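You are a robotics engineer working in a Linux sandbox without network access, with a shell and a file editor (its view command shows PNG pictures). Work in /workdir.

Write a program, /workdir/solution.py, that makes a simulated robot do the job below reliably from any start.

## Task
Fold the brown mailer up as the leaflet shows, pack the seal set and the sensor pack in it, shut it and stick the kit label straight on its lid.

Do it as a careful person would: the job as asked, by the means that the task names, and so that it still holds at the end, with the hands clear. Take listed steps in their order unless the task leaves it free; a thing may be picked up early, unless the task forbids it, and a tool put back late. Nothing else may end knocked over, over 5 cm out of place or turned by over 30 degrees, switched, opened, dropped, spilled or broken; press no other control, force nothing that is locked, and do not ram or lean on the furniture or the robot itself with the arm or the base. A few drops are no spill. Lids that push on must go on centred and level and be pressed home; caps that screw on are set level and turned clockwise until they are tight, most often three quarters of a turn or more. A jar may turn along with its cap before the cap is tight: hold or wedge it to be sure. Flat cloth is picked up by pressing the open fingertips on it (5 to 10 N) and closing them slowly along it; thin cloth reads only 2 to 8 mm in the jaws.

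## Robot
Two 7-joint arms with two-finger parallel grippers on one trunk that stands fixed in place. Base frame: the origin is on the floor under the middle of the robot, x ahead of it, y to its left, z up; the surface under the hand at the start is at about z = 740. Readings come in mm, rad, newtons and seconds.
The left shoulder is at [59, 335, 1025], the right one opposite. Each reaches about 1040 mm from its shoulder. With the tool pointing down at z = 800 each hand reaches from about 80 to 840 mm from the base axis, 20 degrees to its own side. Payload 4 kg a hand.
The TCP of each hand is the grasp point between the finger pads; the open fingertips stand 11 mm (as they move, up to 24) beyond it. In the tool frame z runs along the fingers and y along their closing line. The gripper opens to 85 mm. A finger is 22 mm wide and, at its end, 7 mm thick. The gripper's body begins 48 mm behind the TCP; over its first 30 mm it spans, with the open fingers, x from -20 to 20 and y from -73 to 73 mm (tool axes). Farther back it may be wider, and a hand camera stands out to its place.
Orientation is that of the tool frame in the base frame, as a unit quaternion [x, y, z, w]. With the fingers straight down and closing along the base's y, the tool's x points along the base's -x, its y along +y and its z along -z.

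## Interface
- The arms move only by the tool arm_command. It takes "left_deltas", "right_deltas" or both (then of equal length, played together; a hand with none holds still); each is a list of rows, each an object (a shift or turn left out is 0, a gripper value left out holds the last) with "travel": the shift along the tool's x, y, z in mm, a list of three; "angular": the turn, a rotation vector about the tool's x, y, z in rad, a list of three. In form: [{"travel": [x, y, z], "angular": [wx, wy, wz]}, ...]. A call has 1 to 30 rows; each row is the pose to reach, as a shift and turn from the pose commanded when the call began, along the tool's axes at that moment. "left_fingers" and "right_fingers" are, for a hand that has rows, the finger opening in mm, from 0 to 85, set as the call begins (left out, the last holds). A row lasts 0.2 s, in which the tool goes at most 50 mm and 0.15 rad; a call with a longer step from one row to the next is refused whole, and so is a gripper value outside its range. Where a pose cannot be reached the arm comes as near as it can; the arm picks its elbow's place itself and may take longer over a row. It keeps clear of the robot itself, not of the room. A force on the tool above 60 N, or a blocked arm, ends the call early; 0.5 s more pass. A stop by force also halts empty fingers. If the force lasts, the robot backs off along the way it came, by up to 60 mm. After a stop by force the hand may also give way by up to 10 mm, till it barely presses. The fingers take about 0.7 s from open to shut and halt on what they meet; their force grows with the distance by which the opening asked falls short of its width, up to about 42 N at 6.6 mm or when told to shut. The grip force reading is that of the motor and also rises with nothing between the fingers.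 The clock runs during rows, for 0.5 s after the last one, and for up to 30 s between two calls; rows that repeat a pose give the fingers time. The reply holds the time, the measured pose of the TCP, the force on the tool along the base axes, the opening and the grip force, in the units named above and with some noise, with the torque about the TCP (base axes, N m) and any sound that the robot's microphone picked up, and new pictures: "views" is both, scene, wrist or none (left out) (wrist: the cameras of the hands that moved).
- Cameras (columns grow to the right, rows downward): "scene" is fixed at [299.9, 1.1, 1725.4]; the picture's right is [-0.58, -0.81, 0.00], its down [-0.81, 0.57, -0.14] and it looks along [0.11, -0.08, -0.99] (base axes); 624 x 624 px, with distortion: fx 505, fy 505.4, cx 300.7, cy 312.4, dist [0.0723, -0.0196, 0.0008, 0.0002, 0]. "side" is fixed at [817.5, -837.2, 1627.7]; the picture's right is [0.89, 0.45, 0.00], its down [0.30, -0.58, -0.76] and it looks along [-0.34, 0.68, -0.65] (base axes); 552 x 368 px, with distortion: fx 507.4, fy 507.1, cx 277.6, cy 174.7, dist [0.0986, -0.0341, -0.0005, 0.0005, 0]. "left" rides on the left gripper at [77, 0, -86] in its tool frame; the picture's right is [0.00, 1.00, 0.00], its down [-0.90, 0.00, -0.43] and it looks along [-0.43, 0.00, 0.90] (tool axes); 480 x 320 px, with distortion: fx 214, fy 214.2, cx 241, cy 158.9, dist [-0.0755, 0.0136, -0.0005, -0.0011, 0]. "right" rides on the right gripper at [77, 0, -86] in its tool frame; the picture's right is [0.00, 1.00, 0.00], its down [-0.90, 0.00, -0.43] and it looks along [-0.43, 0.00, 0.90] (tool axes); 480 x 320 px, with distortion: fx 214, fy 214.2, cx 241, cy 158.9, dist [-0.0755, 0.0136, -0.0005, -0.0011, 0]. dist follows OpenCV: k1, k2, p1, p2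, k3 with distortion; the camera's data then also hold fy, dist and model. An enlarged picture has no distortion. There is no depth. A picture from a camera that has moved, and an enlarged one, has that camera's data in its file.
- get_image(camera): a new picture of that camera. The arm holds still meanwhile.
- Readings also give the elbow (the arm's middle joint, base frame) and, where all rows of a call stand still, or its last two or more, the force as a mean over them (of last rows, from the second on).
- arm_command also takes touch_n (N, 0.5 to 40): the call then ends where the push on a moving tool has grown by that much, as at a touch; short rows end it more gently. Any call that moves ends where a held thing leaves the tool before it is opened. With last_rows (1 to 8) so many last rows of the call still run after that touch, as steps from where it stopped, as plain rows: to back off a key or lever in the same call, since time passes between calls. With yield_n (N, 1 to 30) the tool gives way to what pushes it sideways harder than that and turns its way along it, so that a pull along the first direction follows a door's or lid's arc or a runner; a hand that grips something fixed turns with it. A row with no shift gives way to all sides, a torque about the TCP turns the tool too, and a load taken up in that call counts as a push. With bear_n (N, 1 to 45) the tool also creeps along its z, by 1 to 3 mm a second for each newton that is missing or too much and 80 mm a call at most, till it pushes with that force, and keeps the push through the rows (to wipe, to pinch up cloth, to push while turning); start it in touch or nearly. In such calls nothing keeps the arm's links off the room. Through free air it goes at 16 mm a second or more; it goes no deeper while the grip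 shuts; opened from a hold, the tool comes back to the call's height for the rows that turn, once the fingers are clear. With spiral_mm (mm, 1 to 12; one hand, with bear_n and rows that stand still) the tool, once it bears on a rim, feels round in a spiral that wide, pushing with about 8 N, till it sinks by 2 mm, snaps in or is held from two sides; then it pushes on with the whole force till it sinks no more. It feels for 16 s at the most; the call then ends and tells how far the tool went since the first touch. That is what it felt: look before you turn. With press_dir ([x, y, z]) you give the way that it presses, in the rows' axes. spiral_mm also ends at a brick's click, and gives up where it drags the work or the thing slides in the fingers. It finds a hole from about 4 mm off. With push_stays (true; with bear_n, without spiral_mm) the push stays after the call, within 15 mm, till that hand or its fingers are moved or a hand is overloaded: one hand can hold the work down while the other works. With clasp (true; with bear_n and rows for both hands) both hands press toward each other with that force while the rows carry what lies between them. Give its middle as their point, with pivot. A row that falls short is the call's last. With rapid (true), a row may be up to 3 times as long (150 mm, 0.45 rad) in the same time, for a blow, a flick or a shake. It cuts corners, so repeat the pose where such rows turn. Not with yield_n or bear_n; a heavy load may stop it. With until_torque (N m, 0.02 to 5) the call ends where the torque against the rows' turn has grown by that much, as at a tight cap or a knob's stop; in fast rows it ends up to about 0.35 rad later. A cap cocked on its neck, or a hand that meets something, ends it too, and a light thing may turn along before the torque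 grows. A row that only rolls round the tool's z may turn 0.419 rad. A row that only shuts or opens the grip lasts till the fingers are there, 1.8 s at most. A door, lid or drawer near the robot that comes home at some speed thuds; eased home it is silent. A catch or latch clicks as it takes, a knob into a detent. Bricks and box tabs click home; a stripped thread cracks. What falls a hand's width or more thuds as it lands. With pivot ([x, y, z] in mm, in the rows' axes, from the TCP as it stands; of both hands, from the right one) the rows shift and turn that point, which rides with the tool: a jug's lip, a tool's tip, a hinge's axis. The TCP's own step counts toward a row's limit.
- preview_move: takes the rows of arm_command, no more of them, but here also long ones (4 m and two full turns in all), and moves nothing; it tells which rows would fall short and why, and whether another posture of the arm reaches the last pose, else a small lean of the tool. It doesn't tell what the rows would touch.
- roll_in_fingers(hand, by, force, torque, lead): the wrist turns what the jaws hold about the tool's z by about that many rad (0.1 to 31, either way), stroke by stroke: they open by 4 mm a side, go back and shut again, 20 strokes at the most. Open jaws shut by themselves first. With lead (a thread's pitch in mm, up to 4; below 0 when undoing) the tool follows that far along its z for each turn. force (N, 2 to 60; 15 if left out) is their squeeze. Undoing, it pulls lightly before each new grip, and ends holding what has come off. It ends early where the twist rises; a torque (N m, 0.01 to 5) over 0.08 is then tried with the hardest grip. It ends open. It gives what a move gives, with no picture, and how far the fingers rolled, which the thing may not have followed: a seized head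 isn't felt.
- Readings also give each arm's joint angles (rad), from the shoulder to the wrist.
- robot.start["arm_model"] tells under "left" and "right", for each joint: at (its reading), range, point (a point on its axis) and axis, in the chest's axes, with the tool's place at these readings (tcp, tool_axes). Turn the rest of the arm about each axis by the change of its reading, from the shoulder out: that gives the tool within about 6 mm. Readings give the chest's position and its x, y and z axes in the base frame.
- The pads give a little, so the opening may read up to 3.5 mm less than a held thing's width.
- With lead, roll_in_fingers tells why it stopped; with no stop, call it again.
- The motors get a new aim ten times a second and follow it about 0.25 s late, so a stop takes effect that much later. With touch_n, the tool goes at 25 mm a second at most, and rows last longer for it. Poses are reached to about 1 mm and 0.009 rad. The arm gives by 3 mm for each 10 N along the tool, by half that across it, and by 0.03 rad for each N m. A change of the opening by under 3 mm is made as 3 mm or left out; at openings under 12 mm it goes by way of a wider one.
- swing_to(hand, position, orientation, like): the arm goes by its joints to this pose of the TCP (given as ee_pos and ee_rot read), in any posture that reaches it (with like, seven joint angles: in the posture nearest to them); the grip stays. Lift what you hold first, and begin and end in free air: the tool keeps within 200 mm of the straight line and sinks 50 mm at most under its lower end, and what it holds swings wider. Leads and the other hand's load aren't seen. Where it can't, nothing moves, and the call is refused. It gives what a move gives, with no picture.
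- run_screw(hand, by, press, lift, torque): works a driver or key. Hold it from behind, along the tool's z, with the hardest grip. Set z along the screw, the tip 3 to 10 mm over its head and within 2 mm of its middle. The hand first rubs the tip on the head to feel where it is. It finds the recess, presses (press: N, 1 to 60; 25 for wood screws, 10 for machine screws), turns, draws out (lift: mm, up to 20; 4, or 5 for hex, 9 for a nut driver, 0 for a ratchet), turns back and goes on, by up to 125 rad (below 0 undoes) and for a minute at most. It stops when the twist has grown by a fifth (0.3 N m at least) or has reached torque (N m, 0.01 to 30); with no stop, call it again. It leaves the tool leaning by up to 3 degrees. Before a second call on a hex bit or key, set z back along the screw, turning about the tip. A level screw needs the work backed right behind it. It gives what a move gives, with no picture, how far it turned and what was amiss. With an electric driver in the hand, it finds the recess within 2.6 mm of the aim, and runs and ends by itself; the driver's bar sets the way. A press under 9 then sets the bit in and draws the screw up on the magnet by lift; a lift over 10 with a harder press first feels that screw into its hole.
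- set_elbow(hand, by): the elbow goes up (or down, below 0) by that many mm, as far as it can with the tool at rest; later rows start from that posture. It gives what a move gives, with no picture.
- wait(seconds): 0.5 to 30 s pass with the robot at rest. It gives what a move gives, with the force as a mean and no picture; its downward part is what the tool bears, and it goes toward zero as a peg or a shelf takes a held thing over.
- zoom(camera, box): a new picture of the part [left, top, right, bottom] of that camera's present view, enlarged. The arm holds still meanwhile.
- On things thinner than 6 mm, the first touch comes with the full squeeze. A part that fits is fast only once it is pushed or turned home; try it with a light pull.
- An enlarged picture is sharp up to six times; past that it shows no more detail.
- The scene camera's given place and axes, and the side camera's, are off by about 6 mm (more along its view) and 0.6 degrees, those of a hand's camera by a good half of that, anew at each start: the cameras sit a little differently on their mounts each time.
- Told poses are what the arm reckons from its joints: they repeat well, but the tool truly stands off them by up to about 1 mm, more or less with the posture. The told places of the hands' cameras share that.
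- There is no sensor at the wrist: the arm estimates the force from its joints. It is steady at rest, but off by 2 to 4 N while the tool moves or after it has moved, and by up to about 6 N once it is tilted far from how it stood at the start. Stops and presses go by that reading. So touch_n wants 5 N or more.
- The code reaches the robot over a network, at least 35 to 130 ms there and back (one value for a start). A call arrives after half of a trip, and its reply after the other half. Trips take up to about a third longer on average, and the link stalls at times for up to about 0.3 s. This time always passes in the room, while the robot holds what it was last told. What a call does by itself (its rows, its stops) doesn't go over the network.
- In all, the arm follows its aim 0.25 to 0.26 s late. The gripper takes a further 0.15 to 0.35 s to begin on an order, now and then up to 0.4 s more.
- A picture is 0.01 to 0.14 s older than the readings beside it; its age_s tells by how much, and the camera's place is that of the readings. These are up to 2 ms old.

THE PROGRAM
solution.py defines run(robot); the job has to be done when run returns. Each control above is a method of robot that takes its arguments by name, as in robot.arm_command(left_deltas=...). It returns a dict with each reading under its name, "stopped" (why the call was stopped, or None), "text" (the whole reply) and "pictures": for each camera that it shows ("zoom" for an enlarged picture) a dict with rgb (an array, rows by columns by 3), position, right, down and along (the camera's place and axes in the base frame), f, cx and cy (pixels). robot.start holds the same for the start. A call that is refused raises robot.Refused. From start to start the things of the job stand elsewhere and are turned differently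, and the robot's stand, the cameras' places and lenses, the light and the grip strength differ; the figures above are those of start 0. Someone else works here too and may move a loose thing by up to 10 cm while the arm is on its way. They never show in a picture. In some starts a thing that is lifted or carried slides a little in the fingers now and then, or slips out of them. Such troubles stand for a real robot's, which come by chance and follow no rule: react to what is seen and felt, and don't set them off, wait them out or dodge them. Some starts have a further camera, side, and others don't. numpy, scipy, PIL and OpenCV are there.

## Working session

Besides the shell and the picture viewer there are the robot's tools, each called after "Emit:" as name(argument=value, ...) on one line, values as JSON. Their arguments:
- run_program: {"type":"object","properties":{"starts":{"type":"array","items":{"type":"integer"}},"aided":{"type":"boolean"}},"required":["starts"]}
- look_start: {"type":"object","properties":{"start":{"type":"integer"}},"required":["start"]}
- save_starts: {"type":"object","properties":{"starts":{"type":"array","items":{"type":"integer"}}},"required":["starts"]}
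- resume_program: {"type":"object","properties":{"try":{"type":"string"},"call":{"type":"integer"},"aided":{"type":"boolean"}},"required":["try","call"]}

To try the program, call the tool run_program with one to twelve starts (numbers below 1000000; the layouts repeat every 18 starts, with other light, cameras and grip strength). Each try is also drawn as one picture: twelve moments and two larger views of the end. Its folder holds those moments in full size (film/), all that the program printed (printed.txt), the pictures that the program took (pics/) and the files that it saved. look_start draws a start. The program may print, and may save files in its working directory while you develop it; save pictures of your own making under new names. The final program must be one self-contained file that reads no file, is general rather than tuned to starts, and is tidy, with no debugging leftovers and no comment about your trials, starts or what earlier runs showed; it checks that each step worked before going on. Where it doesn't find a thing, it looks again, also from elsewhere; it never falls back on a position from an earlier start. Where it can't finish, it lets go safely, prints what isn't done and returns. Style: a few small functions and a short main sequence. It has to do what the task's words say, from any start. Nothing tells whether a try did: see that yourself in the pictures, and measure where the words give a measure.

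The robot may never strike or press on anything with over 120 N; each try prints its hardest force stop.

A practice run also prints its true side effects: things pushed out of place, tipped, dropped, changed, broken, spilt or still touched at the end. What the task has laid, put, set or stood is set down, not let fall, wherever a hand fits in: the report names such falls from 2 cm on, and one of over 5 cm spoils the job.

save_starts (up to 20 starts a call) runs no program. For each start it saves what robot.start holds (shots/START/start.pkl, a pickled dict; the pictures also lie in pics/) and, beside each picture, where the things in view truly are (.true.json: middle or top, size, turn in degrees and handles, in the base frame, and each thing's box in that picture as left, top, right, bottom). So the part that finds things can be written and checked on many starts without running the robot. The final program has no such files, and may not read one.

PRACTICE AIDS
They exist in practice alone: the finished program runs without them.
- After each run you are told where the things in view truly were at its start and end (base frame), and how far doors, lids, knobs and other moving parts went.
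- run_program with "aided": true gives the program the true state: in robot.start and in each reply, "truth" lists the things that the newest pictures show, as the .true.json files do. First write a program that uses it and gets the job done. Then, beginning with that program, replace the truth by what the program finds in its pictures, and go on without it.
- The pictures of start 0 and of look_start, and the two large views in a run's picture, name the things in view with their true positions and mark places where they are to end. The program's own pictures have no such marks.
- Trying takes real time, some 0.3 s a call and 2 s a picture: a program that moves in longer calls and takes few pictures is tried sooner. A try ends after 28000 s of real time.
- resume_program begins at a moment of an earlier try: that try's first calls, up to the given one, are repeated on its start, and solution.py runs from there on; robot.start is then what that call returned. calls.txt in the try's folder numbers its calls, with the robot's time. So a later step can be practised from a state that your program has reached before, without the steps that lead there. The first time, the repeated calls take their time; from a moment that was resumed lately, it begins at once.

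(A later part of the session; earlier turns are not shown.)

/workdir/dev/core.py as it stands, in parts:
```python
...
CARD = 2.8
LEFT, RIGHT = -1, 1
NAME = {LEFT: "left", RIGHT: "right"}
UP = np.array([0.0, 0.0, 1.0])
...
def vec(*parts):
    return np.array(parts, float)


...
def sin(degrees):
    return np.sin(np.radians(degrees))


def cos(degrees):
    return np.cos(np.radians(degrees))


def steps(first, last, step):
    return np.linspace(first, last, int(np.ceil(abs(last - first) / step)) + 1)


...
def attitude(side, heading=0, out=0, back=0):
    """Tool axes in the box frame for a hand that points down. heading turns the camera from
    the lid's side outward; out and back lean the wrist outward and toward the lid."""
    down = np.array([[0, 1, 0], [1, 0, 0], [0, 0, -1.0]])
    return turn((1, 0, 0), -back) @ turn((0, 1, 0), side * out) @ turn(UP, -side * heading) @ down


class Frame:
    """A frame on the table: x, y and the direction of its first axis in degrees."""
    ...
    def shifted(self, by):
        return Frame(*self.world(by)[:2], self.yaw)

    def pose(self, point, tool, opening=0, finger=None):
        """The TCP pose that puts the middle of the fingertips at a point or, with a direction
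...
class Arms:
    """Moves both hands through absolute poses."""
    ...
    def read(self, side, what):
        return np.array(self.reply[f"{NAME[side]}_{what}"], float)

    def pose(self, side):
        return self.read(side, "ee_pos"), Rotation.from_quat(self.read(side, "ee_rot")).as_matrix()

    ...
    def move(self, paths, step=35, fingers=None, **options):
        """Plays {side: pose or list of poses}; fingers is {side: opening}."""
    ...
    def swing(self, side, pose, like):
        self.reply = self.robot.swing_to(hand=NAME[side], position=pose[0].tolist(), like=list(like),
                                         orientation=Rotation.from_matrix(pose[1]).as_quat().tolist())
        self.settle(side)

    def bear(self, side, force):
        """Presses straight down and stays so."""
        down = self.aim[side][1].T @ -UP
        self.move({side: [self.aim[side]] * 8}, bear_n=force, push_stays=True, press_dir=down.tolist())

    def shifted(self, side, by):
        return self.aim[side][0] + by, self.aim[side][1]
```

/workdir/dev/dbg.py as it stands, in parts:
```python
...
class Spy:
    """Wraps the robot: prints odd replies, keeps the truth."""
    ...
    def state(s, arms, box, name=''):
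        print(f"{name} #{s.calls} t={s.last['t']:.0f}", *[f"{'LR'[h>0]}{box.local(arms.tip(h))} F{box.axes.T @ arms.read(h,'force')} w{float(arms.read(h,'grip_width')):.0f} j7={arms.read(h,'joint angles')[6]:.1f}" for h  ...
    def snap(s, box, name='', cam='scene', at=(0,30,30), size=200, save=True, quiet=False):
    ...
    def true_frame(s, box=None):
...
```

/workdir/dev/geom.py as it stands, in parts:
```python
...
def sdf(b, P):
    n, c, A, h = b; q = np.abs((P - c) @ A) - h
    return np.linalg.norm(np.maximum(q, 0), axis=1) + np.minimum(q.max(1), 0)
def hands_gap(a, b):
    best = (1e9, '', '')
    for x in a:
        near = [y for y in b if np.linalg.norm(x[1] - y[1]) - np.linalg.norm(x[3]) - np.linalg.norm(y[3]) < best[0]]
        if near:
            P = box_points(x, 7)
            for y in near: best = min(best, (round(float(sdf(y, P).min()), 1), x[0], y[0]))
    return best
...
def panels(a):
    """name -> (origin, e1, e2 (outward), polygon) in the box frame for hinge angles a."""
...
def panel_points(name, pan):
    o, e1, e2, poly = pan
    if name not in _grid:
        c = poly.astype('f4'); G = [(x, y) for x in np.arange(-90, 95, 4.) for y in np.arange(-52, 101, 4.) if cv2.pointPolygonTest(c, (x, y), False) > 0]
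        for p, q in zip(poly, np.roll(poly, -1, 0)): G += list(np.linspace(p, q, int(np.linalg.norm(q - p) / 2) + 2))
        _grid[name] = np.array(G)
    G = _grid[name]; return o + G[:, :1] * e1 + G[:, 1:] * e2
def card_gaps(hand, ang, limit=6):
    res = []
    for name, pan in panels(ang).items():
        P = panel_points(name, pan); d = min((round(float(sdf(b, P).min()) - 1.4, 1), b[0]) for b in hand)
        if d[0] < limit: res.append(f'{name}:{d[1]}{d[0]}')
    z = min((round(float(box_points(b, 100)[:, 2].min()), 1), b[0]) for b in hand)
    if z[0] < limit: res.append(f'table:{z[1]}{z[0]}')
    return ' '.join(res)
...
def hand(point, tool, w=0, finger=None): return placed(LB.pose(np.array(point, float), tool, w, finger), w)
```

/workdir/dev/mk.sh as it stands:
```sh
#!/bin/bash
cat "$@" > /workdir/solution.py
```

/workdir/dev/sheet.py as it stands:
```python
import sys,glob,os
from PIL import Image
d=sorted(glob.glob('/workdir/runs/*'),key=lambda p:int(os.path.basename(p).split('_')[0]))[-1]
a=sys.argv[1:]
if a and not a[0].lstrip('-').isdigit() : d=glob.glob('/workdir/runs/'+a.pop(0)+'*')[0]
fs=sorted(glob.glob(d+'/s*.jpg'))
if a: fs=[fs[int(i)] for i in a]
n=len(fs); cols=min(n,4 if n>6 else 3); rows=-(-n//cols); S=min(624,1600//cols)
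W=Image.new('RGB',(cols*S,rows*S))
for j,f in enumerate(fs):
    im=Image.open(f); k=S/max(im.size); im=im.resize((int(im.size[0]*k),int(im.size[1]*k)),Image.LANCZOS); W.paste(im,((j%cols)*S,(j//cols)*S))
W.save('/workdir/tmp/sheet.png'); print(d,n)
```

```bash
cd /workdir/dev; cat > f1.py <<'E'
U, V = vec(1, 0, 0), vec(0, 1, 0)
FRONT, BACK = vec(0, -51.5, 0), vec(0, 51.5, 0)
READY = [0, 0.5, 0, 2, 0, 0.7, -1.5]

def arc(hinge, outward, radius, angle):
    return hinge + radius * (outward * cos(angle) + UP * sin(angle))

def hold_down(arms, box, side, point, tool, opening=0, force=30):
    low = 11 * abs(tool[2, 0]) + (opening / 2 + 7) * abs(tool[2, 1])
    arms.move({side: box.pose(point + (low + 40) * UP, tool, opening)}, fingers={side: opening})
    arms.move({side: box.pose(point + (low + CARD + 0.5) * UP, tool, opening)}, step=10)
    arms.bear(side, force)

def rise(arms, *sides, by=60):
    arms.move({side: arms.shifted(side, by * UP) for side in sides})

def run(robot):
    g = Spy(robot); arms = Arms(g); box = g.true_frame()
    hold = attitude(LEFT, 90, 30, 0)
    tool = attitude(RIGHT, 90, 0, -14); W = 30
    arms.move({}, fingers={LEFT: 0, RIGHT: W})
    arms.swing(RIGHT, box.pose(vec(60, -120, 220), tool, W), READY)
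    arms.swing(LEFT, box.pose(vec(-30, 12, 220), hold), READY)
    z0 = 7 * sin(14) - 1
    P = lambda p: box.pose(p, tool, W, -V)
    arms.move({RIGHT: P(vec(25, -118, 30))})
    hold_down(arms, box, LEFT, vec(12, 12, 0), hold); g.state(arms, box, 'hold')
    arms.move({RIGHT: P(vec(25, -116, z0 + 4))})
    arms.move({RIGHT: P(vec(25, -116, z0))}, step=2)
    h = FRONT + vec(25, 0, z0)
    arms.move({RIGHT: P(arc(h, -V, 40, 0))}, step=4); g.state(arms, box, 'edge')
    arms.move({RIGHT: [P(arc(h, -V, 40, a)) for a in steps(4, 64, 5)]}); g.state(arms, box, 'lift')
    g.snap(box, 'lift')
    arms.move({RIGHT: [P(vec(25, -120, 40))]}); g.snap(box, 'free', save=False)
    tool = attitude(RIGHT, 90, 10, -25); h = FRONT + vec(55, 0, 0)
    P = lambda p: box.pose(p, tool, 0, -V)
    arms.move({RIGHT: [P(vec(55, -125, 40)), P(vec(55, -120, 8))]}, fingers={RIGHT: 0})
    arms.move({RIGHT: [P(vec(55, -105, 8))] + [P(arc(h, -V, 44, a)) for a in steps(20, 90, 7)]}, step=8); g.state(arms, box, '90')
    g.snap(box, '90')
    for a0, a1 in ((90, 140), (140, 150), (150, 160)):
        arms.move({RIGHT: [P(arc(h, -V, 44, a)) for a in steps(a0, a1, 7)]}); g.state(arms, box, f'{a1}')
        g.snap(box, f'{a1}', save=a1 == 160)
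    arms.move({RIGHT: [P(arc(h, -V, 46, a)) for a in steps(150, 60, 12)] + [P(vec(55, -90, 100))]})
    g.snap(box, 'free')
    box = g.true_frame(box)
    # lid
    tool = attitude(RIGHT, 90, 0, 14)
    P = lambda p: box.pose(p, tool, W, V)
    arms.move({RIGHT: [P(vec(90, -60, 140)), P(vec(90, 200, 140)), P(vec(15, 268, 30)), P(vec(15, 266, z0 + 4))]}, fingers={RIGHT: W})
    arms.move({RIGHT: P(vec(15, 266, z0))}, step=2)
    h = BACK + vec(15, 0, z0)
    arms.move({RIGHT: P(arc(h, V, 198, 0))}, step=4); g.state(arms, box, 'edge')
    for a0, a1 in ((0, 15), (15, 35), (35, 60)):
        arms.move({RIGHT: [P(arc(h, V, 198, a)) for a in steps(a0, a1, 2.5)]}); g.state(arms, box, f'lift {a1}')
        g.snap(box, f'lid {a1}')
    arms.move({RIGHT: P(arc(h, V, 240, 55))}); g.snap(box, 'free')
E
./mk.sh core.py dbg.py f1.py
```

```text
(no output)
```

Emit:
run_program(starts=[15], aided=true)

```text
start 15: the program crashed; ended at 2 s after 2 calls; force stops 0; side effects: none; picture: runs/013_start15/film.png
truly, at the start (base frame, mm): brown mailer middle [472.0, -23.0, 741.0], turned -107.0 degrees; seal set middle [433.0, 320.0, 748.0], turned -65.0 degrees; brown mailer inside top [476.0, -24.0, 743.0], turned -107.0 degrees; sensor pack middle [667.0, 178.0, 748.0], turned 58.0 degrees; kit label middle [580.0, -322.0, 815.0], turned -102.0 degrees; brown mailer right back ear middle [517.0, -148.0, 741.0], turned to 0.0 degrees (shut 90.0, open 0.0); brown mailer right lid wing middle [597.0, -161.0, 741.0], turned to 0.0 degrees (shut 90.0, open 0.0); brown mailer right outer wall middle [439.0, -135.0, 741.0], turned to -0.0 degrees (shut 90.0, open 0.0); brown mailer right wall top middle [430.0, -165.0, 741.0], turned to -0.0 degrees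 (shut 90.0, open 0.0); brown mailer right inner wall middle [421.0, -195.0, 741.0], turned to -0.0 degrees (shut 90.0, open 0.0); brown mailer back wall middle [549.0, -45.0, 741.0], turned to -0.0 degrees (shut 90.0, open 0.0); brown mailer lid middle [624.0, -68.0, 741.0], turned to -0.0 degrees (shut 90.0, open 0.0); brown mailer right front ear middle [367.0, -103.0, 741.0], turned to -0.0 degrees (shut 90.0, open 0.0); label dispenser middle [663.0, -340.0, 797.0], turned -102.0 degrees; brown mailer tuck flap middle [696.0, -89.0, 741.0], turned to -0.0 degrees (shut 90.0, open 0.0); brown mailer front wall middle [396.0, 0.0, 741.0], turned to 0.0 degrees (shut 90.0, open 0.0)
truly, at the end (base frame, mm): brown mailer middle [472.0, -23.0, 741.0], turned -107.0 degrees; seal set middle [433.0, 320.0, 748.0], turned -65.0 degrees; brown mailer inside top [476.0, -24.0, 743.0], turned -107.0 degrees; sensor pack middle [667.0, 178.0, 748.0], turned 58.0 degrees; kit label middle [580.0, -322.0, 815.0], turned -102.0 degrees; brown mailer right back ear middle [517.0, -148.0, 741.0], turned to 0.0 degrees (shut 90.0, open 0.0); brown mailer right lid wing middle [597.0, -161.0, 741.0], turned to 0.0 degrees (shut 90.0, open 0.0); brown mailer right outer wall middle [439.0, -135.0, 741.0], turned to -0.0 degrees (shut 90.0, open 0.0); brown mailer right wall top middle [430.0, -165.0, 741.0], turned to -0.0 degrees (shut 90.0, open 0.0); brown mailer right inner wall middle [421.0, -195.0, 741.0], turned to -0.0 degrees (shut 90.0, open 0.0); brown mailer back wall middle [549.0, -45.0, 741.0], turned to -0.0 degrees (shut 90.0, open 0.0); brown mailer lid middle [624.0, -68.0, 741.0], turned to -0.0 degrees (shut 90.0, open 0.0); brown mailer right front ear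 middle [367.0, -103.0, 741.0], turned to -0.0 degrees (shut 90.0, open 0.0); label dispenser middle [663.0, -340.0, 797.0], turned -102.0 degrees; brown mailer tuck flap middle [696.0, -89.0, 741.0], turned to -0.0 degrees (shut 90.0, open 0.0); brown mailer front wall middle [396.0, 0.0, 741.0], turned to 0.0 degrees (shut 90.0, open 0.0)
truly, parts that move: brown mailer right back ear turns from 90 (shut) to 0 (open) degrees: 0 at the start, 0 to 0 on the way, 0 at the end; brown mailer right lid wing turns from 90 (shut) to 0 (open) degrees: 0 at the start, 0 to 0 on the way, 0 at the end; brown mailer right outer wall turns from 90 (shut) to 0 (open) degrees: -0 at the start, -0 to -0 on the way, -0 at the end; brown mailer right wall top turns from 90 (shut) to 0 (open) degrees: -0 at the start, -0 to -0 on the way, -0 at the end; brown mailer right inner wall turns from 90 (shut) to 0 (open) degrees: -0 at the start, -0 to -0 on the way, -0 at the end; brown mailer back wall turns from 90 (shut) to 0 (open) degrees: -0 at the start, -0 to -0 on the way, -0 at the end; brown mailer lid turns from 90 (shut) to 0 (open) degrees: -0 at the start, -0 to -0 on the way, -0 at the end; brown mailer right front ear turns from 90 (shut) to 0 (open) degrees: -0 at the start, -0 to -0 on the way, -0 at the end
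Traceback (most recent call last):
  File "solution.py", line 226, in run
    arms.swing(RIGHT, box.pose(vec(60, -120, 220), tool, W), READY)
    ~~~~~~~~~~^^^^^^^^^^^^^^^^^^^^^^^^^^^^^^^^^^^^^^^^^^^^^^^^^^^^^
  File "solution.py", line 140, in swing
    self.reply = self.robot.swing_to(hand=NAME[side], position=pose[0].tolist(), like=list(like),
                 ~~~~~~~~~~~~~~~~~~~^^^^^^^^^^^^^^^^^^^^^^^^^^^^^^^^^^^^^^^^^^^^^^^^^^^^^^^^^^^^^
  File "solution.py", line 166, in call
    r = getattr(s.r, name)(**a); s.calls += 1; s.note(r)
Refused: it found no way there; nothing moved
```

```bash
cd /workdir; python3 -c "
import pickle,numpy as np
np.set_printoptions(precision=2,suppress=True,linewidth=200)
for i in range(18):
    s=pickle.load(open(f'shots/{i}/start.pkl','rb'))
    print(i,np.array(s['left_ee_pos']).round(),np.array(s['left_joint angles']),np.array(s['right_ee_pos']).round(),np.array(s['right_joint angles']),s['chest position'], list(s['pictures']))
m=s['arm_model']
for k in m:
    print(k, m[k] if not isinstance(m[k],dict) else '')
    if isinstance(m[k],dict):
        for a,b in m[k].items(): print('  ',a,b)
" | cut -c1-900
```

```text
0 [ 494.  224. 1020.] [-0.22  0.44 -0.69  1.49  0.29  1.32  2.64] [ 518. -162. 1002.] [-0.08  0.56 -0.72  1.38  0.37  1.33  2.49] [0.1, 0.1, 1024.9] ['scene', 'right', 'left', 'side']
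1 [548. 305. 977.] [-0.58  0.81 -1.26  1.43  0.76  1.45  2.47] [ 524. -143.  983.] [ 0.06  0.56 -0.55  1.38  0.29  1.28  2.52] [-0.1, -0.1, 1024.7] ['scene', 'right', 'left', 'side']
2 [549. 303. 984.] [-0.56  0.78 -1.22  1.41  0.73  1.45  2.5 ] [ 522. -152.  998.] [ 0.01  0.55 -0.6   1.37  0.31  1.31  2.52] [-0.1, -0.0, 1024.9] ['scene', 'right', 'left', 'side']
3 [ 456.   61. 1016.] [ 0.38  0.45 -0.33  1.4   0.15  1.31  2.42] [ 427. -337. 1058.] [ 2.09 -0.7   1.36  1.69  0.68  1.61  2.39] [0.1, 0.2, 1024.9] ['scene', 'right', 'left', 'side']
4 [ 443.  315. 1081.] [ 0.87  0.25  1.08  1.58 -0.22  1.45 -2.92] [ 524. -143. 1031.] [-0.01  0.56 -0.69  1.27  0.35  1.43  2.49] [0.0, 0.2, 1024.8] ['scene', 'right', 'left', 'side']
5 [ 491.  233. 1049.] [-0.48  0.59 -1.23  1.43  0.56  1.5   2.42] [ 509. -190.  989.] [-0.21  0.57 -0.84  1.47  0.43  1.29  2.47] [0.1, 0.1, 1024.8] ['scene', 'right', 'left', 'side']
6 [ 490.  235. 1050.] [-0.13  0.36 -0.5   1.44  0.17  1.38  2.77] [ 532. -108. 1012.] [ 0.12  0.6  -0.58  1.23  0.32  1.4   2.47] [0.1, -0.0, 1024.8] ['scene', 'right', 'left', 'side']
7 [520. 158. 978.] [ 0.05  0.54 -0.5   1.43  0.27  1.24  2.56] [ 468. -275. 1079.] [-0.67  0.55 -1.34  1.45  0.53  1.56  2.49] [0.1, 0.0, 1024.7] ['scene', 'right', 'left', 'side']
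8 [ 517.  356. 1022.] [ 0.63  0.54  1.13  1.5  -0.49  1.41 -2.62] [ 529. -124. 1030.] [ 0.04  0.59 -0.68  1.23  0.36  1.44  2.46] [-0.1, -0.2, 1024.8] ['scene', 'right', 'left', 'side']
9 [ 446.  110. 1059.] [ 0.13  0.38 -0.58  1.41  0.21  1.41  2.44] [ 494. -230. 1060.] [-0.45  0.57 -1.18  1.39  0.52  1.52  2.45] [0.1, -0.1, 1024.8] ['scene', 'right', 'left', 'side']
10 [ 510.  187. 1048.] [-0.11  0.48 -0.68  1.33  0.3   1.43  2.58] [ 477. -261. 1017.] [-0.63  0.68 -1.39  1.57  0.67  1.46  2.34] [0.1, 0.1, 1025.0] ['scene', 'right', 'left', 'side']
11 [ 461.  288. 1017.] [ 2.34 -0.85  1.41  1.68  0.84  1.62  2.19] [535. -97. 992.] [ 0.17  0.62 -0.53  1.25  0.31  1.35  2.46] [-0.0, 0.1, 1024.9] ['scene', 'right', 'left', 'side']
12 [ 495.  224. 1012.] [-0.17  0.43 -0.6   1.51  0.25  1.28  2.68] [ 413. -202. 1077.] [-0.54  0.38 -1.25  1.56  0.36  1.46  2.41] [0.2, 0.0, 1024.9] ['scene', 'right', 'left', 'side']
13 [485. 398. 988.] [ 0.62  0.55  1.23  1.66 -0.53  1.31 -2.44] [534. -95. 993.] [ 0.15  0.63 -0.57  1.24  0.34  1.36  2.44] [-0.0, 0.0, 1024.8] ['scene', 'right', 'left', 'side']
14 [ 502.  208. 1043.] [-0.09  0.42 -0.55  1.4   0.22  1.38  2.68] [ 486. -243. 1026.] [-0.47  0.52 -1.06  1.51  0.46  1.38  2.51] [0.1, -0.1, 1024.8] ['scene', 'right', 'left', 'side']
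15 [ 419.  190. 1082.] [-0.07  0.22 -0.56  1.53  0.12  1.42  2.65] [ 519. -160. 1021.] [-0.04  0.54 -0.67  1.33  0.33  1.38  2.52] [0.0, -0.2, 1024.7] ['scene', 'right', 'left', 'side']
16 [ 418.  348. 1086.] [ 2.   -0.59  1.39  1.64  0.58  1.62  2.52] [376. -18. 994.] [ 0.76  0.37 -0.03  1.57  0.01  1.2   2.35] [-0.0, -0.0, 1024.8] ['scene', 'right', 'left', 'side']
17 [504. 560. 976.] [-0.07  0.56  0.68  1.43 -0.35  1.27 -2.36] [377.   5. 995.] [ 0.77  0.41 -0.06  1.51  0.02  1.22  2.31] [-0.3, -0.0, 1024.9] ['scene', 'right', 'left', 'side']
left 
   at [-0.07383, 0.55781, 0.67474, 1.43152, -0.35308, 1.27304, -2.36161]
   range [[-3.05433, 3.05433], [-2.19911, 2.19911], [-3.05433, 3.05433], [0.03491, 2.53073], [-3.05433, 3.05433], [-2.04204, 2.04204], [-3.05433, 3.05433]]
   point [[60.0, 330.0, -128.4], [59.6, 335.4, 0.0], [170.2, 349.9, 178.5], [285.0, 353.4, 354.9], [430.9, 488.5, 292.0], [503.2, 559.4, 261.1], [503.6, 559.5, 93.7]]
   axis [[0.0, 0.0, -1.0], [-0.0738, 0.9973, 0.0], [0.5279, 0.0391, 0.8484], [-0.5861, 0.7397, 0.3306], [0.682, 0.6707, -0.2915], [-0.7012, 0.7129, -0.0001], [0.0014, 0.0012, -1.0]]
   slides [False, False, False, False, False, False, False]
   tcp [503.8, 559.7, -48.4]
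   tool_axes [[-1.0, 0.0028, -0.0014], [0.0028, 1.0, 0.0012], [0.0014, 0.0012, -1.0]]
right 
   at [0.7737, 0.40561, -0.0555, 1.51303, 0.02391, 1.22295, 2.31012]
   range [[-3.05433, 3.05433], [-2.19911, 2.19911], [-3.05433, 3.05433], [0.03491, 2.53073], [-3.05433, 3.05433], [-2.04204, 2.04204], [-3.05433, 3.05433]]
   point [[60.0, -330.0, -128.4], [63.8, -333.8, 0.0], [127.6, -280.4, 193.3], [182.3, -218.1, 386.8], [309.5, -68.8, 316.0], [376.4, 5.0, 279.9], [376.4, 5.2, 112.5]]
   axis [[0.0, 0.0, 1.0], [-0.6988, 0.7154, 0.0], [-0.2822, -0.2757, -0.9189], [-0.7342, 0.6786, 0.0219], [-0.6328, -0.6956, 0.3403], [-0.7398, 0.6728, -0.0005], [-0.0008, -0.0001, 1.0]]
   slides [False, False, False, False, False, False, False]
   tcp [376.5, 5.2, -29.6]
   tool_axes [[-1.0, -0.0013, -0.0008], [-0.0013, 1.0, 0.0001], [0.0008, 0.0001, -1.0]]
```

```bash
cd /workdir/dev; python3 - <<'E'
s=open('f1.py').read()
s=s.replace('''READY = [0, 0.5, 0, 2, 0, 0.7, -1.5]
''','''READY = [0, 0.4, 0, 1.7, 0, 1.1, 0]
AHEAD = Frame(0, 0, -90)

def get_ready(arms):
    """Both hands beside the work, high up, with the wrists in the middle of their range."""
    ready = {side: AHEAD.pose(vec(side * 300, 450, 290), attitude(side)) for side in NAME}
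    arms.move({side: (ready[side][0], arms.aim[side][1]) for side in NAME}, fingers={LEFT: 0, RIGHT: 0})
    for side in NAME:
        arms.swing(side, ready[side], READY)
        print(arms.read(side, 'joint angles'))
''')
s=s.replace('''    arms.move({}, fingers={LEFT: 0, RIGHT: W})
    arms.swing(RIGHT, box.pose(vec(60, -120, 220), tool, W), READY)
    arms.swing(LEFT, box.pose(vec(-30, 12, 220), hold), READY)
''','''    get_ready(arms)
    arms.move({RIGHT: box.pose(vec(90, -120, 160), tool, W), LEFT: box.pose(vec(-60, 12, 160), hold)}, fingers={RIGHT: W})
''')
open('f1.py','w').write(s)
E
./mk.sh core.py dbg.py f1.py
```

```text
(no output)
```

Emit:
run_program(starts=[15], aided=true)

```text
start 15: the program ran to its end; ended at 69 s after 39 calls; force stops 0; side effects: sk box is still touched; sk box front is still touched; picture: runs/014_start15/film.png
truly, at the start (base frame, mm): brown mailer middle [472.0, -23.0, 741.0], turned -107.0 degrees; seal set middle [433.0, 320.0, 748.0], turned -65.0 degrees; brown mailer inside top [476.0, -24.0, 743.0], turned -107.0 degrees; sensor pack middle [667.0, 178.0, 748.0], turned 58.0 degrees; kit label middle [580.0, -322.0, 815.0], turned -102.0 degrees; brown mailer right back ear middle [517.0, -148.0, 741.0], turned to 0.0 degrees (shut 90.0, open 0.0); brown mailer right lid wing middle [597.0, -161.0, 741.0], turned to 0.0 degrees (shut 90.0, open 0.0); brown mailer right outer wall middle [439.0, -135.0, 741.0], turned to -0.0 degrees (shut 90.0, open 0.0); brown mailer right wall top middle [430.0, -165.0, 741.0], turned to -0.0 degrees (shut 90.0, open 0.0); brown mailer right inner wall middle [421.0, -195.0, 741.0], turned to -0.0 degrees (shut 90.0, open 0.0); brown mailer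 back wall middle [549.0, -45.0, 741.0], turned to -0.0 degrees (shut 90.0, open 0.0); brown mailer lid middle [624.0, -68.0, 741.0], turned to -0.0 degrees (shut 90.0, open 0.0); brown mailer right front ear middle [367.0, -103.0, 741.0], turned to -0.0 degrees (shut 90.0, open 0.0); label dispenser middle [663.0, -340.0, 797.0], turned -102.0 degrees; brown mailer tuck flap middle [696.0, -89.0, 741.0], turned to -0.0 degrees (shut 90.0, open 0.0); brown mailer front wall middle [396.0, 0.0, 741.0], turned to 0.0 degrees (shut 90.0, open 0.0)
truly, at the end (base frame, mm): brown mailer middle [482.0, -26.0, 741.0], turned -105.0 degrees; seal set middle [433.0, 320.0, 748.0], turned -65.0 degrees; brown mailer inside top [486.0, -27.0, 743.0], turned -105.0 degrees; sensor pack middle [667.0, 178.0, 748.0], turned 58.0 degrees; kit label middle [580.0, -322.0, 815.0], turned -102.0 degrees; brown mailer front wall middle [453.0, -18.0, 760.0], turned to 139.5 degrees (shut 90.0, open 0.0); brown mailer back wall middle [559.0, -46.0, 742.0], turned to 0.1 degrees (shut 90.0, open 0.0); brown mailer left front ear middle [477.0, 86.0, 763.0], turned to -13.2 degrees (shut 90.0, open 0.0); brown mailer left outer wall middle [512.0, 87.0, 742.0], turned to 0.1 degrees (shut 90.0, open 0.0); brown mailer right front ear middle [421.0, -120.0, 763.0], turned to -13.2 degrees (shut 90.0, open 0.0); brown mailer right outer wall middle [452.0, -139.0, 742.0], turned to 0.2 degrees (shut 90.0, open 0.0); brown mailer left back ear middle [586.0, 58.0, 742.0], turned to 0.0 degrees (shut 90.0, open 0.0); brown mailer right back ear middle [530.0, -150.0, 742.0], turned to 0.1 degrees (shut 90.0, open 0.0); brown mailer lid middle [635.0, -67.0, 742.0], turned to -0.1 degrees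 (shut 90.0, open 0.0); brown mailer left wall top middle [521.0, 118.0, 742.0], turned to -0.0 degrees (shut 90.0, open 0.0); brown mailer right wall top middle [444.0, -169.0, 742.0], turned to -0.0 degrees (shut 90.0, open 0.0)
truly, parts that move: brown mailer right back ear turns from 90 (shut) to 0 (open) degrees: 0 at the start, 0 to 0.1 on the way, 0.1 at the end; brown mailer right lid wing turns from 90 (shut) to 0 (open) degrees: 0 at the start, 0 to 0 on the way, 0 at the end; brown mailer right outer wall turns from 90 (shut) to 0 (open) degrees: -0 at the start, -0 to 0.2 on the way, 0.2 at the end; brown mailer right wall top turns from 90 (shut) to 0 (open) degrees: -0 at the start, -0 to -0 on the way, -0 at the end; brown mailer right inner wall turns from 90 (shut) to 0 (open) degrees: -0 at the start, -0 to -0 on the way, -0 at the end; brown mailer back wall turns from 90 (shut) to 0 (open) degrees: -0 at the start, -0 to 0.1 on the way, 0.1 at the end; brown mailer lid turns from 90 (shut) to 0 (open) degrees: -0 at the start, -0.1 to -0 on the way, -0.1 at the end; brown mailer right front ear turns from 90 (shut) to 0 (open) degrees: -0 at the start, -18.7 to 0.1 on the way, -13.2 at the end
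16.8   9. ] w32 j7=-2.6
  [0 lift] base[ 0.1 11.2  1. ] dyaw1 tilt0 F=42
  [0 free] base[ 0.1 11.2  1. ] dyaw1 tilt0 F=16
90 #18 t=43 L[10.  23.2  7.6] F[-1.9  1.3 30.1] w0 j7=-1.1 R[ 54.5 -52.1  49.6] F[ 4.6 -4.8 15.4] w0 j7=-2.5
  [1 90] base[ 0.1 11.2  1. ] dyaw1 tilt0 F=85
140 #20 t=46 L[ 9.8 23.6  7.5] F[ 1.  10.1 28.7] w0 j7=-1.1 R[ 54.  -25.   37.3] F[  4.1 -16.6  23.2] w0 j7=-2.5
  [1 140] base[ 0.1 11.2  1. ] dyaw1 tilt0 F=117
150 #22 t=47 L[ 9.3 26.4  7.5] F[ 1.9 14.7 29.9] w0 j7=-1.1 R[ 53.6 -20.3  33.8] F[  4.8 -17.4  29.1] w0 j7=-2.5
  [1 150] base[ 0.1 11.2  1. ] dyaw2 tilt0 F=124
160 #24 t=48 L[ 8.8 27.7  7.5] F[-1.8  8.  28.6] w0 j7=-1.1 R[ 53.  -11.2  25.1] F[ 3.3 -7.9 20.8] w0 j7=-2.5
  [2 160] base[ 0.1 11.2  1. ] dyaw2 tilt0 F=144 lfe=-19 rfe=-19
  [3 free] base[ 0.1 11.2  1. ] dyaw2 tilt0 F=140 lfe=-13 rfe=-13
   !#29 right hand out of reach, approached as far as the arm can: row 17 (row 17: joint 4 at its end (1 is at the shoulder); short by 5.0 mm and 0.0 rad)
   !#30 right hand out of reach, approached as far as the arm can: row 8 (row 8: joint 4 at its end (1 is at the shoulder); short by 3.0 mm and 0.0 rad)
   !#31 right hand out of reach, approached as far as the arm can: row 6 (row 6: joint 4 at its end (1 is at the shoulder); short by 5.0 mm and 0.0 rad)
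edge #31 t=60 L[ 9.5 16.3  7.4] F[-2.   6.2 31.3] w0 j7=-1.1 R[ 36.1 227.2  49.6] F[-0.2  1.5 -1. ] w30 j7=-2.1
   !#32 right hand out of reach, approached as far as the arm can: row 1 (row 1: joint 4 at its end (1 is at the shoulder); short by 17.0 mm and 0.017 rad)
lift 15 #32 t=62 L[ 9.5 16.3  7.4] F[-2.   6.2 31.4] w0 j7=-1.1 R[ 33.6 227.   42.9] F[ 0.5  1.8 -1.3] w30 j7=-2.1
  [4 lid 15] base[ 0.5 -0.5  1. ] dyaw-0 tilt0 F=140 lfe=-13 rfe=-13
   !#34 right hand out of reach, approached as far as the arm can: row 1 (row 1: joint 4 at its end (1 is at the shoulder); short by 21.0 mm and 0.017 rad)
lift 35 #34 t=63 L[ 9.5 16.2  7.4] F[-2.   6.  31.4] w0 j7=-1.1 R[ 31.4 226.1  44.2] F[ 0.9  1.6 -1.5] w30 j7=-2.1
  [5 lid 35] base[ 0.5 -0.5  1. ] dyaw-0 tilt0 F=140 lfe=-13 rfe=-13
lift 60 #36 t=67 L[ 9.6 16.1  7.4] F[-1.9  5.9 31.3] w0 j7=-1.1 R[ 15.9 136.1 175.9] F[ 1.1  2.7 -0.3] w30 j7=-1.9
  [6 lid 60] base[ 0.5 -0.5  1. ] dyaw-0 tilt0 F=140 lfe=-13 rfe=-13
   !#38 right hand out of reach, approached as far as the arm can: row 2 (row 2: joint 6 at its end (1 is at the shoulder); short by 9.0 mm and 0.0 rad)
  [7 free] base[ 0.5 -0.5  1. ] dyaw-0 tilt0 F=140 lfe=-13 rfe=-13
```

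```bash
cd /workdir; head -12 runs/014_start15/printed.txt | cut -c1-220; python3 dev/sheet.py 014 0 1 2 3
```

```text
[ 0.   0.2 -0.   1.6  0.   1.3 -0.1]
[ 0.1  0.2 -0.   1.6  0.   1.3 -0.1]
hold #8 t=30 L[ 9.7 14.   7.4] F[-4.8 -9.9 29.9] w0 j7=-1.1 R[  25.1 -102.4   32.4] F[0.1 0.8 0.3] w30 j7=-2.7
edge #11 t=34 L[ 9.8 20.5  7.5] F[-1.4 -0.5 27. ] w0 j7=-1.1 R[ 25.3 -83.7   4.9] F[  3.6 -10.9   4.6] w31 j7=-2.6
lift #12 t=37 L[ 9.9 22.9  7.6] F[-1.7  1.7 28.1] w0 j7=-1.1 R[ 26.  -65.4  42.4] F[  5.7 -16.8   9. ] w32 j7=-2.6
  [0 lift] base[ 0.1 11.2  1. ] dyaw1 tilt0 F=42
  [0 free] base[ 0.1 11.2  1. ] dyaw1 tilt0 F=16
90 #18 t=43 L[10.  23.2  7.6] F[-1.9  1.3 30.1] w0 j7=-1.1 R[ 54.5 -52.1  49.6] F[ 4.6 -4.8 15.4] w0 j7=-2.5
  [1 90] base[ 0.1 11.2  1. ] dyaw1 tilt0 F=85
140 #20 t=46 L[ 9.8 23.6  7.5] F[ 1.  10.1 28.7] w0 j7=-1.1 R[ 54.  -25.   37.3] F[  4.1 -16.6  23.2] w0 j7=-2.5
  [1 140] base[ 0.1 11.2  1. ] dyaw1 tilt0 F=117
150 #22 t=47 L[ 9.3 26.4  7.5] F[ 1.9 14.7 29.9] w0 j7=-1.1 R[ 53.6 -20.3  33.8] F[  4.8 -17.4  29.1] w0 j7=-2.5Traceback (most recent call last):
  File "/workdir/dev/sheet.py", line 7, in <module>
    if a: fs=[fs[int(i)] for i in a]
              ~~^^^^^^^^
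IndexError: list index out of range
```

View /workdir/tmp/sheet.png

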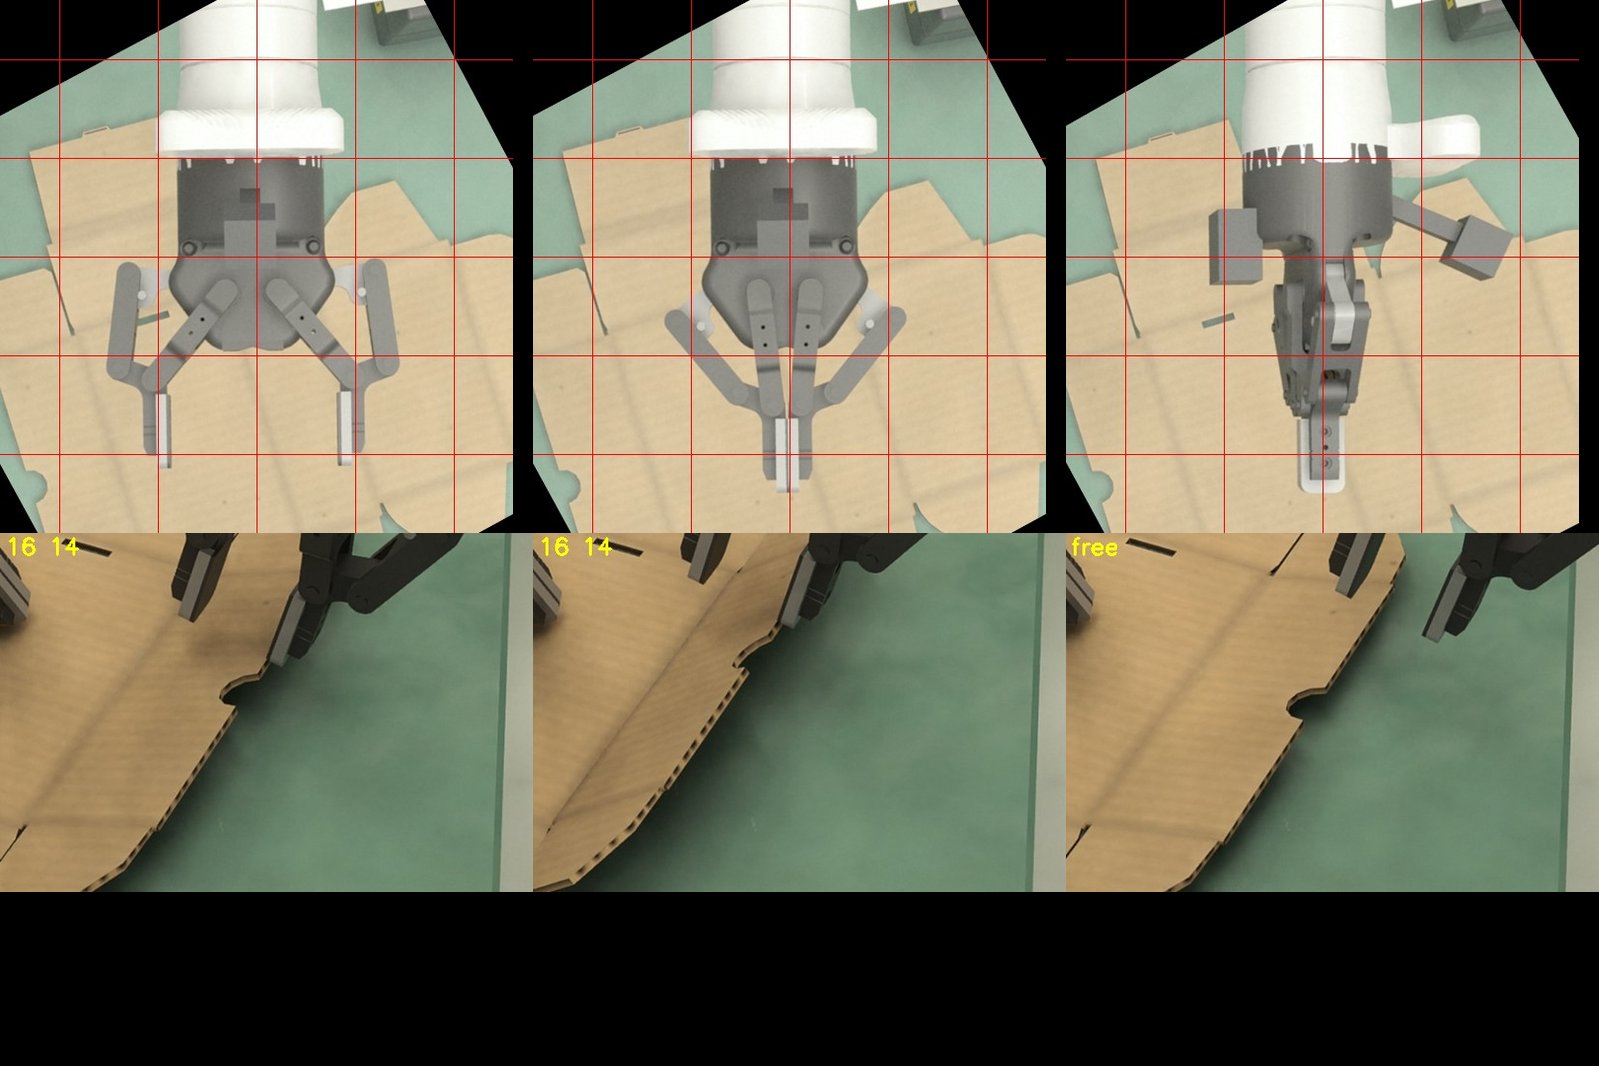

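```bash
cd /workdir; sed -i "s|if a and not a\[0\].lstrip('-').isdigit() : d=glob.glob('/workdir/runs/'+a.pop(0)+'\*')\[0\]|if a and a[0][0]=='r': d=glob.glob('/workdir/runs/'+a.pop(0)[1:]+'*')[0]|" dev/sheet.py; python3 dev/sheet.py r014 1 2 3
```

```text
/workdir/runs/014_start15 3
```

View /workdir/tmp/sheet.png

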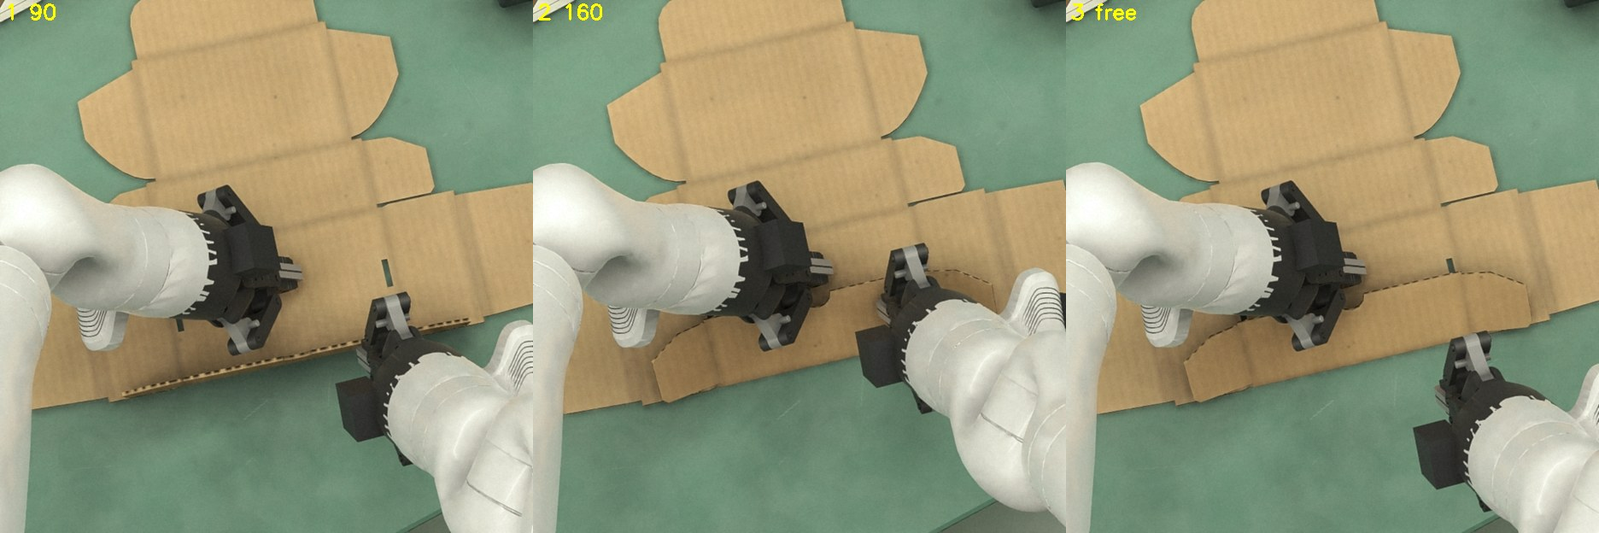

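```bash
cd /workdir/dev; cat >> geom.py <<'E'
def arc(h, d, r, a): return np.array(h, float) + r * (np.array(d) * cos(a) + UP * sin(a))
def sweep(H, base, key, angles, names):
    best = (99,)
    for a in angles:
        for name, pan in panels({**base, key: a}).items():
            if name in names:
                P = panel_points(name, pan); best = min(best, min((round(float(sdf(b, P).min()) - 1.4, 1), b[0], name, a) for b in H))
    return best
def wrist_reach(side, box, point, tool, w=0, finger=None):
    p, R = box.pose(np.array(point, float), tool, w, finger); return round(float(np.linalg.norm(p - 309.5 * R[:, 2] - vec(59, -335 * side, 1025))))
E
cat > c2.py <<'E'
from geom import *
for hp, ha in (((5,22,6), (0, 30, 0)), ((5,22,6), (0, 25, 10)), ((0,20,6), (0, 25, 12))):
    H = hand(hp, attitude(LEFT, *ha)); print(hp, ha, sweep(H, {}, 'F', range(90, 171, 10), ('F','lfe')))
    for u, r, a, at, w in ((25,56,0,(90,0,-14),30),(25,56,45,(90,0,-14),30),(50,44,100,(90,10,-25),0),(50,44,165,(90,10,-25),0),(45,44,165,(90,15,-20),0)):
        R = hand(arc((u,-51.5,1.4),(0,-1,0),r,a), attitude(RIGHT, *at), w, (0,-1,0))
        print('  ', a, hands_gap(H, R), card_gaps(R, {'F': a}))
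print('LID')
H = hand((-165,0,6), attitude(LEFT, 90, 20, 0), 85); print(sweep(H, {'F':80}, 'B', range(90, 171, 10), ('lW','lbe','lid')))
for a, r, back in ((0,207,0),(60,200,5),(90,190,20),(100,185,25),(110,150,25),(120,100,25),(135,60,25),(150,45,25),(160,45,25)):
  for hd in (0, 90):
    R = hand(arc((-20,51.5,1.4),(0,1,0),r,a) + 9*np.array([0,sin(a),0]), attitude(RIGHT, hd, 0, back), 0)
    print('  ', a, hd, hands_gap(H, R), card_gaps(R, {'F': 80, 'B': a}, 15), wrist_reach(RIGHT, Frame(440,30,-90), arc((-20,51.5,1.4),(0,1,0),r,a), attitude(RIGHT, hd, 0, back)))
E
python3 c2.py; cd ..; python3 - <<'E'
import json
for i in range(18):
    T={}
    for c in ('scene','side','left','right'):
        try:
            for t in json.load(open(f'shots/{i}/pics/000_{c}.true.json'))['things']: T[t['name']]=t
        except FileNotFoundError: pass
    g=lambda n:(T[n]['centre'][:2],T[n]['yaw']) if n in T else None
    print(i,g('brown mailer'),g('label dispenser'),g('seal set'),g('sensor pack'))
E
```

```text
(5, 22, 6) (0, 30, 0) (5.7, 'inner', 'F', 150)
   0 (50.6, 'backbox', 'coupler') F:pad-1.4 table:pad-0.3
   45 (47.3, 'palm2', 'coupler') F:pad-1.4
   100 (52.3, 'coupler', 'coupler') F:pad-3.8
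   165 (31.7, 'finger', 'pad') base:pad5.6 F:pad-3.5
   165 (27.9, 'finger', 'pad') base:pad5.3 F:pad-3.8
(5, 22, 6) (0, 25, 10) (6.6, 'pad', 'F', 170)
   0 (52.0, 'backbox', 'coupler') F:pad-1.4 table:pad-0.3
   45 (45.8, 'backbox', 'coupler') F:pad-1.4
   100 (61.8, 'follower', 'finger') F:pad-3.8
   165 (31.8, 'coupler', 'coupler') base:pad5.6 F:pad-3.5
   165 (28.4, 'pad', 'pad') base:pad5.3 F:pad-3.8
(0, 20, 6) (0, 25, 12) (4.7, 'pad', 'F', 170)
   0 (57.1, 'backbox', 'coupler') F:pad-1.4 table:pad-0.3
   45 (51.0, 'backbox', 'coupler') F:pad-1.4
   100 (64.4, 'follower', 'finger') F:pad-3.8
   165 (35.4, 'finger', 'pad') base:pad5.6 F:pad-3.5
   165 (31.3, 'finger', 'pad') base:pad5.3 F:pad-3.8
LID
(17.4, 'backbox', 'lW', 110)
   0 0 (192.3, 'coupler', 'backbox') tuck:pad-1.4 table:pad1.4 748
   0 90 (184.6, 'coupler', 'coupler') tuck:pad-1.4 table:pad1.4 748
   60 0 (172.3, 'wrist', 'coupler') tuck:pad-4.7 716
   60 90 (176.5, 'wrist', 'backbox') tuck:pad-3.5 716
   90 0 (137.1, 'wrist', 'coupler') tuck:pad-1.7 704
   90 90 (139.0, 'backbox', 'pad') tuck:finger-1.9 704
   100 0 (130.9, 'backbox', 'finger') tuck:pad-0.7 694
   100 90 (130.3, 'backbox', 'pad') tuck:finger0.5 694
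   110 0 (107.2, 'backbox', 'coupler') lid:pad0.0 tuck:pad0.0 668
   110 90 (115.3, 'backbox', 'pad') lid:pad1.7 tuck:finger2.0 668
   120 0 (79.9, 'backbox', 'coupler') lid:pad-0.9 658
   120 90 (93.6, 'backbox', 'backbox') lid:pad1.5 658
   135 0 (67.8, 'backbox', 'coupler') B:pad2.3 lid:pad-0.4 659
   135 90 (80.9, 'backbox', 'backbox') B:pad2.3 lid:pad0.9 659
   150 0 (66.6, 'backbox', 'coupler') B:pad-0.1 lid:pad3.7 660
   150 90 (76.2, 'backbox', 'backbox') B:pad0.2 lid:finger6.6 660
   160 0 (65.6, 'backbox', 'coupler') base:pad9.5 B:pad-1.2 lid:pad3.0 table:pad12.1 657
   160 90 (73.2, 'backbox', 'backbox') base:pad11.1 B:pad-0.9 lid:pad6.7 table:pad13.8 657
0 ([368.0, -28.0], -108.0) ([592.0, -289.0], -79.0) ([571.0, 192.0], -169.0) ([469.0, 273.0], 141.0)
1 ([347.0, 5.0], -79.0) ([452.0, -301.0], -98.0) ([482.0, 299.0], 54.0) ([406.0, 426.0], 173.0)
2 ([357.0, -27.0], -71.0) ([604.0, -394.0], -95.0) ([460.0, 379.0], 177.0) ([259.0, 218.0], 160.0)
3 ([340.0, -116.0], -103.0) ([533.0, -466.0], -127.0) ([569.0, 50.0], -91.0) ([483.0, 130.0], -122.0)
4 ([421.0, 29.0], -108.0) ([643.0, -286.0], -120.0) ([475.0, 371.0], 19.0) ([625.0, 271.0], 149.0)
5 ([450.0, -52.0], -128.0) ([631.0, -361.0], -72.0) ([667.0, 173.0], -129.0) ([611.0, 409.0], -58.0)
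6 ([549.0, 11.0], 105.0) ([580.0, -326.0], -59.0) ([328.0, 288.0], -137.0) ([527.0, 354.0], 108.0)
7 ([332.0, -89.0], -74.0) ([576.0, -333.0], -69.0) ([362.0, 184.0], 19.0) ([614.0, 227.0], 106.0)
8 ([366.0, 74.0], -89.0) ([610.0, -265.0], -95.0) ([653.0, 215.0], 74.0) ([493.0, 295.0], -128.0)
9 ([436.0, -105.0], -83.0) None ([527.0, 307.0], -28.0) ([298.0, 138.0], 33.0)
10 ([414.0, -71.0], -108.0) ([538.0, -322.0], -112.0) ([517.0, 258.0], -35.0) ([589.0, 106.0], -73.0)
11 ([386.0, 19.0], -60.0) ([697.0, -291.0], -104.0) ([483.0, 280.0], -77.0) ([389.0, 262.0], -52.0)
12 ([366.0, -30.0], -100.0) None ([544.0, 318.0], 38.0) ([576.0, 161.0], 102.0)
13 ([456.0, 98.0], -106.0) ([499.0, -284.0], -76.0) ([349.0, 331.0], -130.0) ([536.0, 360.0], 51.0)
14 ([376.0, 1.0], -119.0) ([580.0, -353.0], -72.0) ([381.0, 303.0], -138.0) ([609.0, 104.0], -146.0)
15 ([472.0, -23.0], -107.0) ([663.0, -340.0], -102.0) ([433.0, 320.0], -65.0) ([667.0, 178.0], 58.0)
16 ([490.0, 165.0], -102.0) None ([579.0, 488.0], -169.0) ([738.0, 392.0], -7.0)
17 ([333.0, 135.0], -114.0) ([471.0, -194.0], -72.0) ([328.0, 447.0], 61.0) ([561.0, 332.0], -119.0)
```

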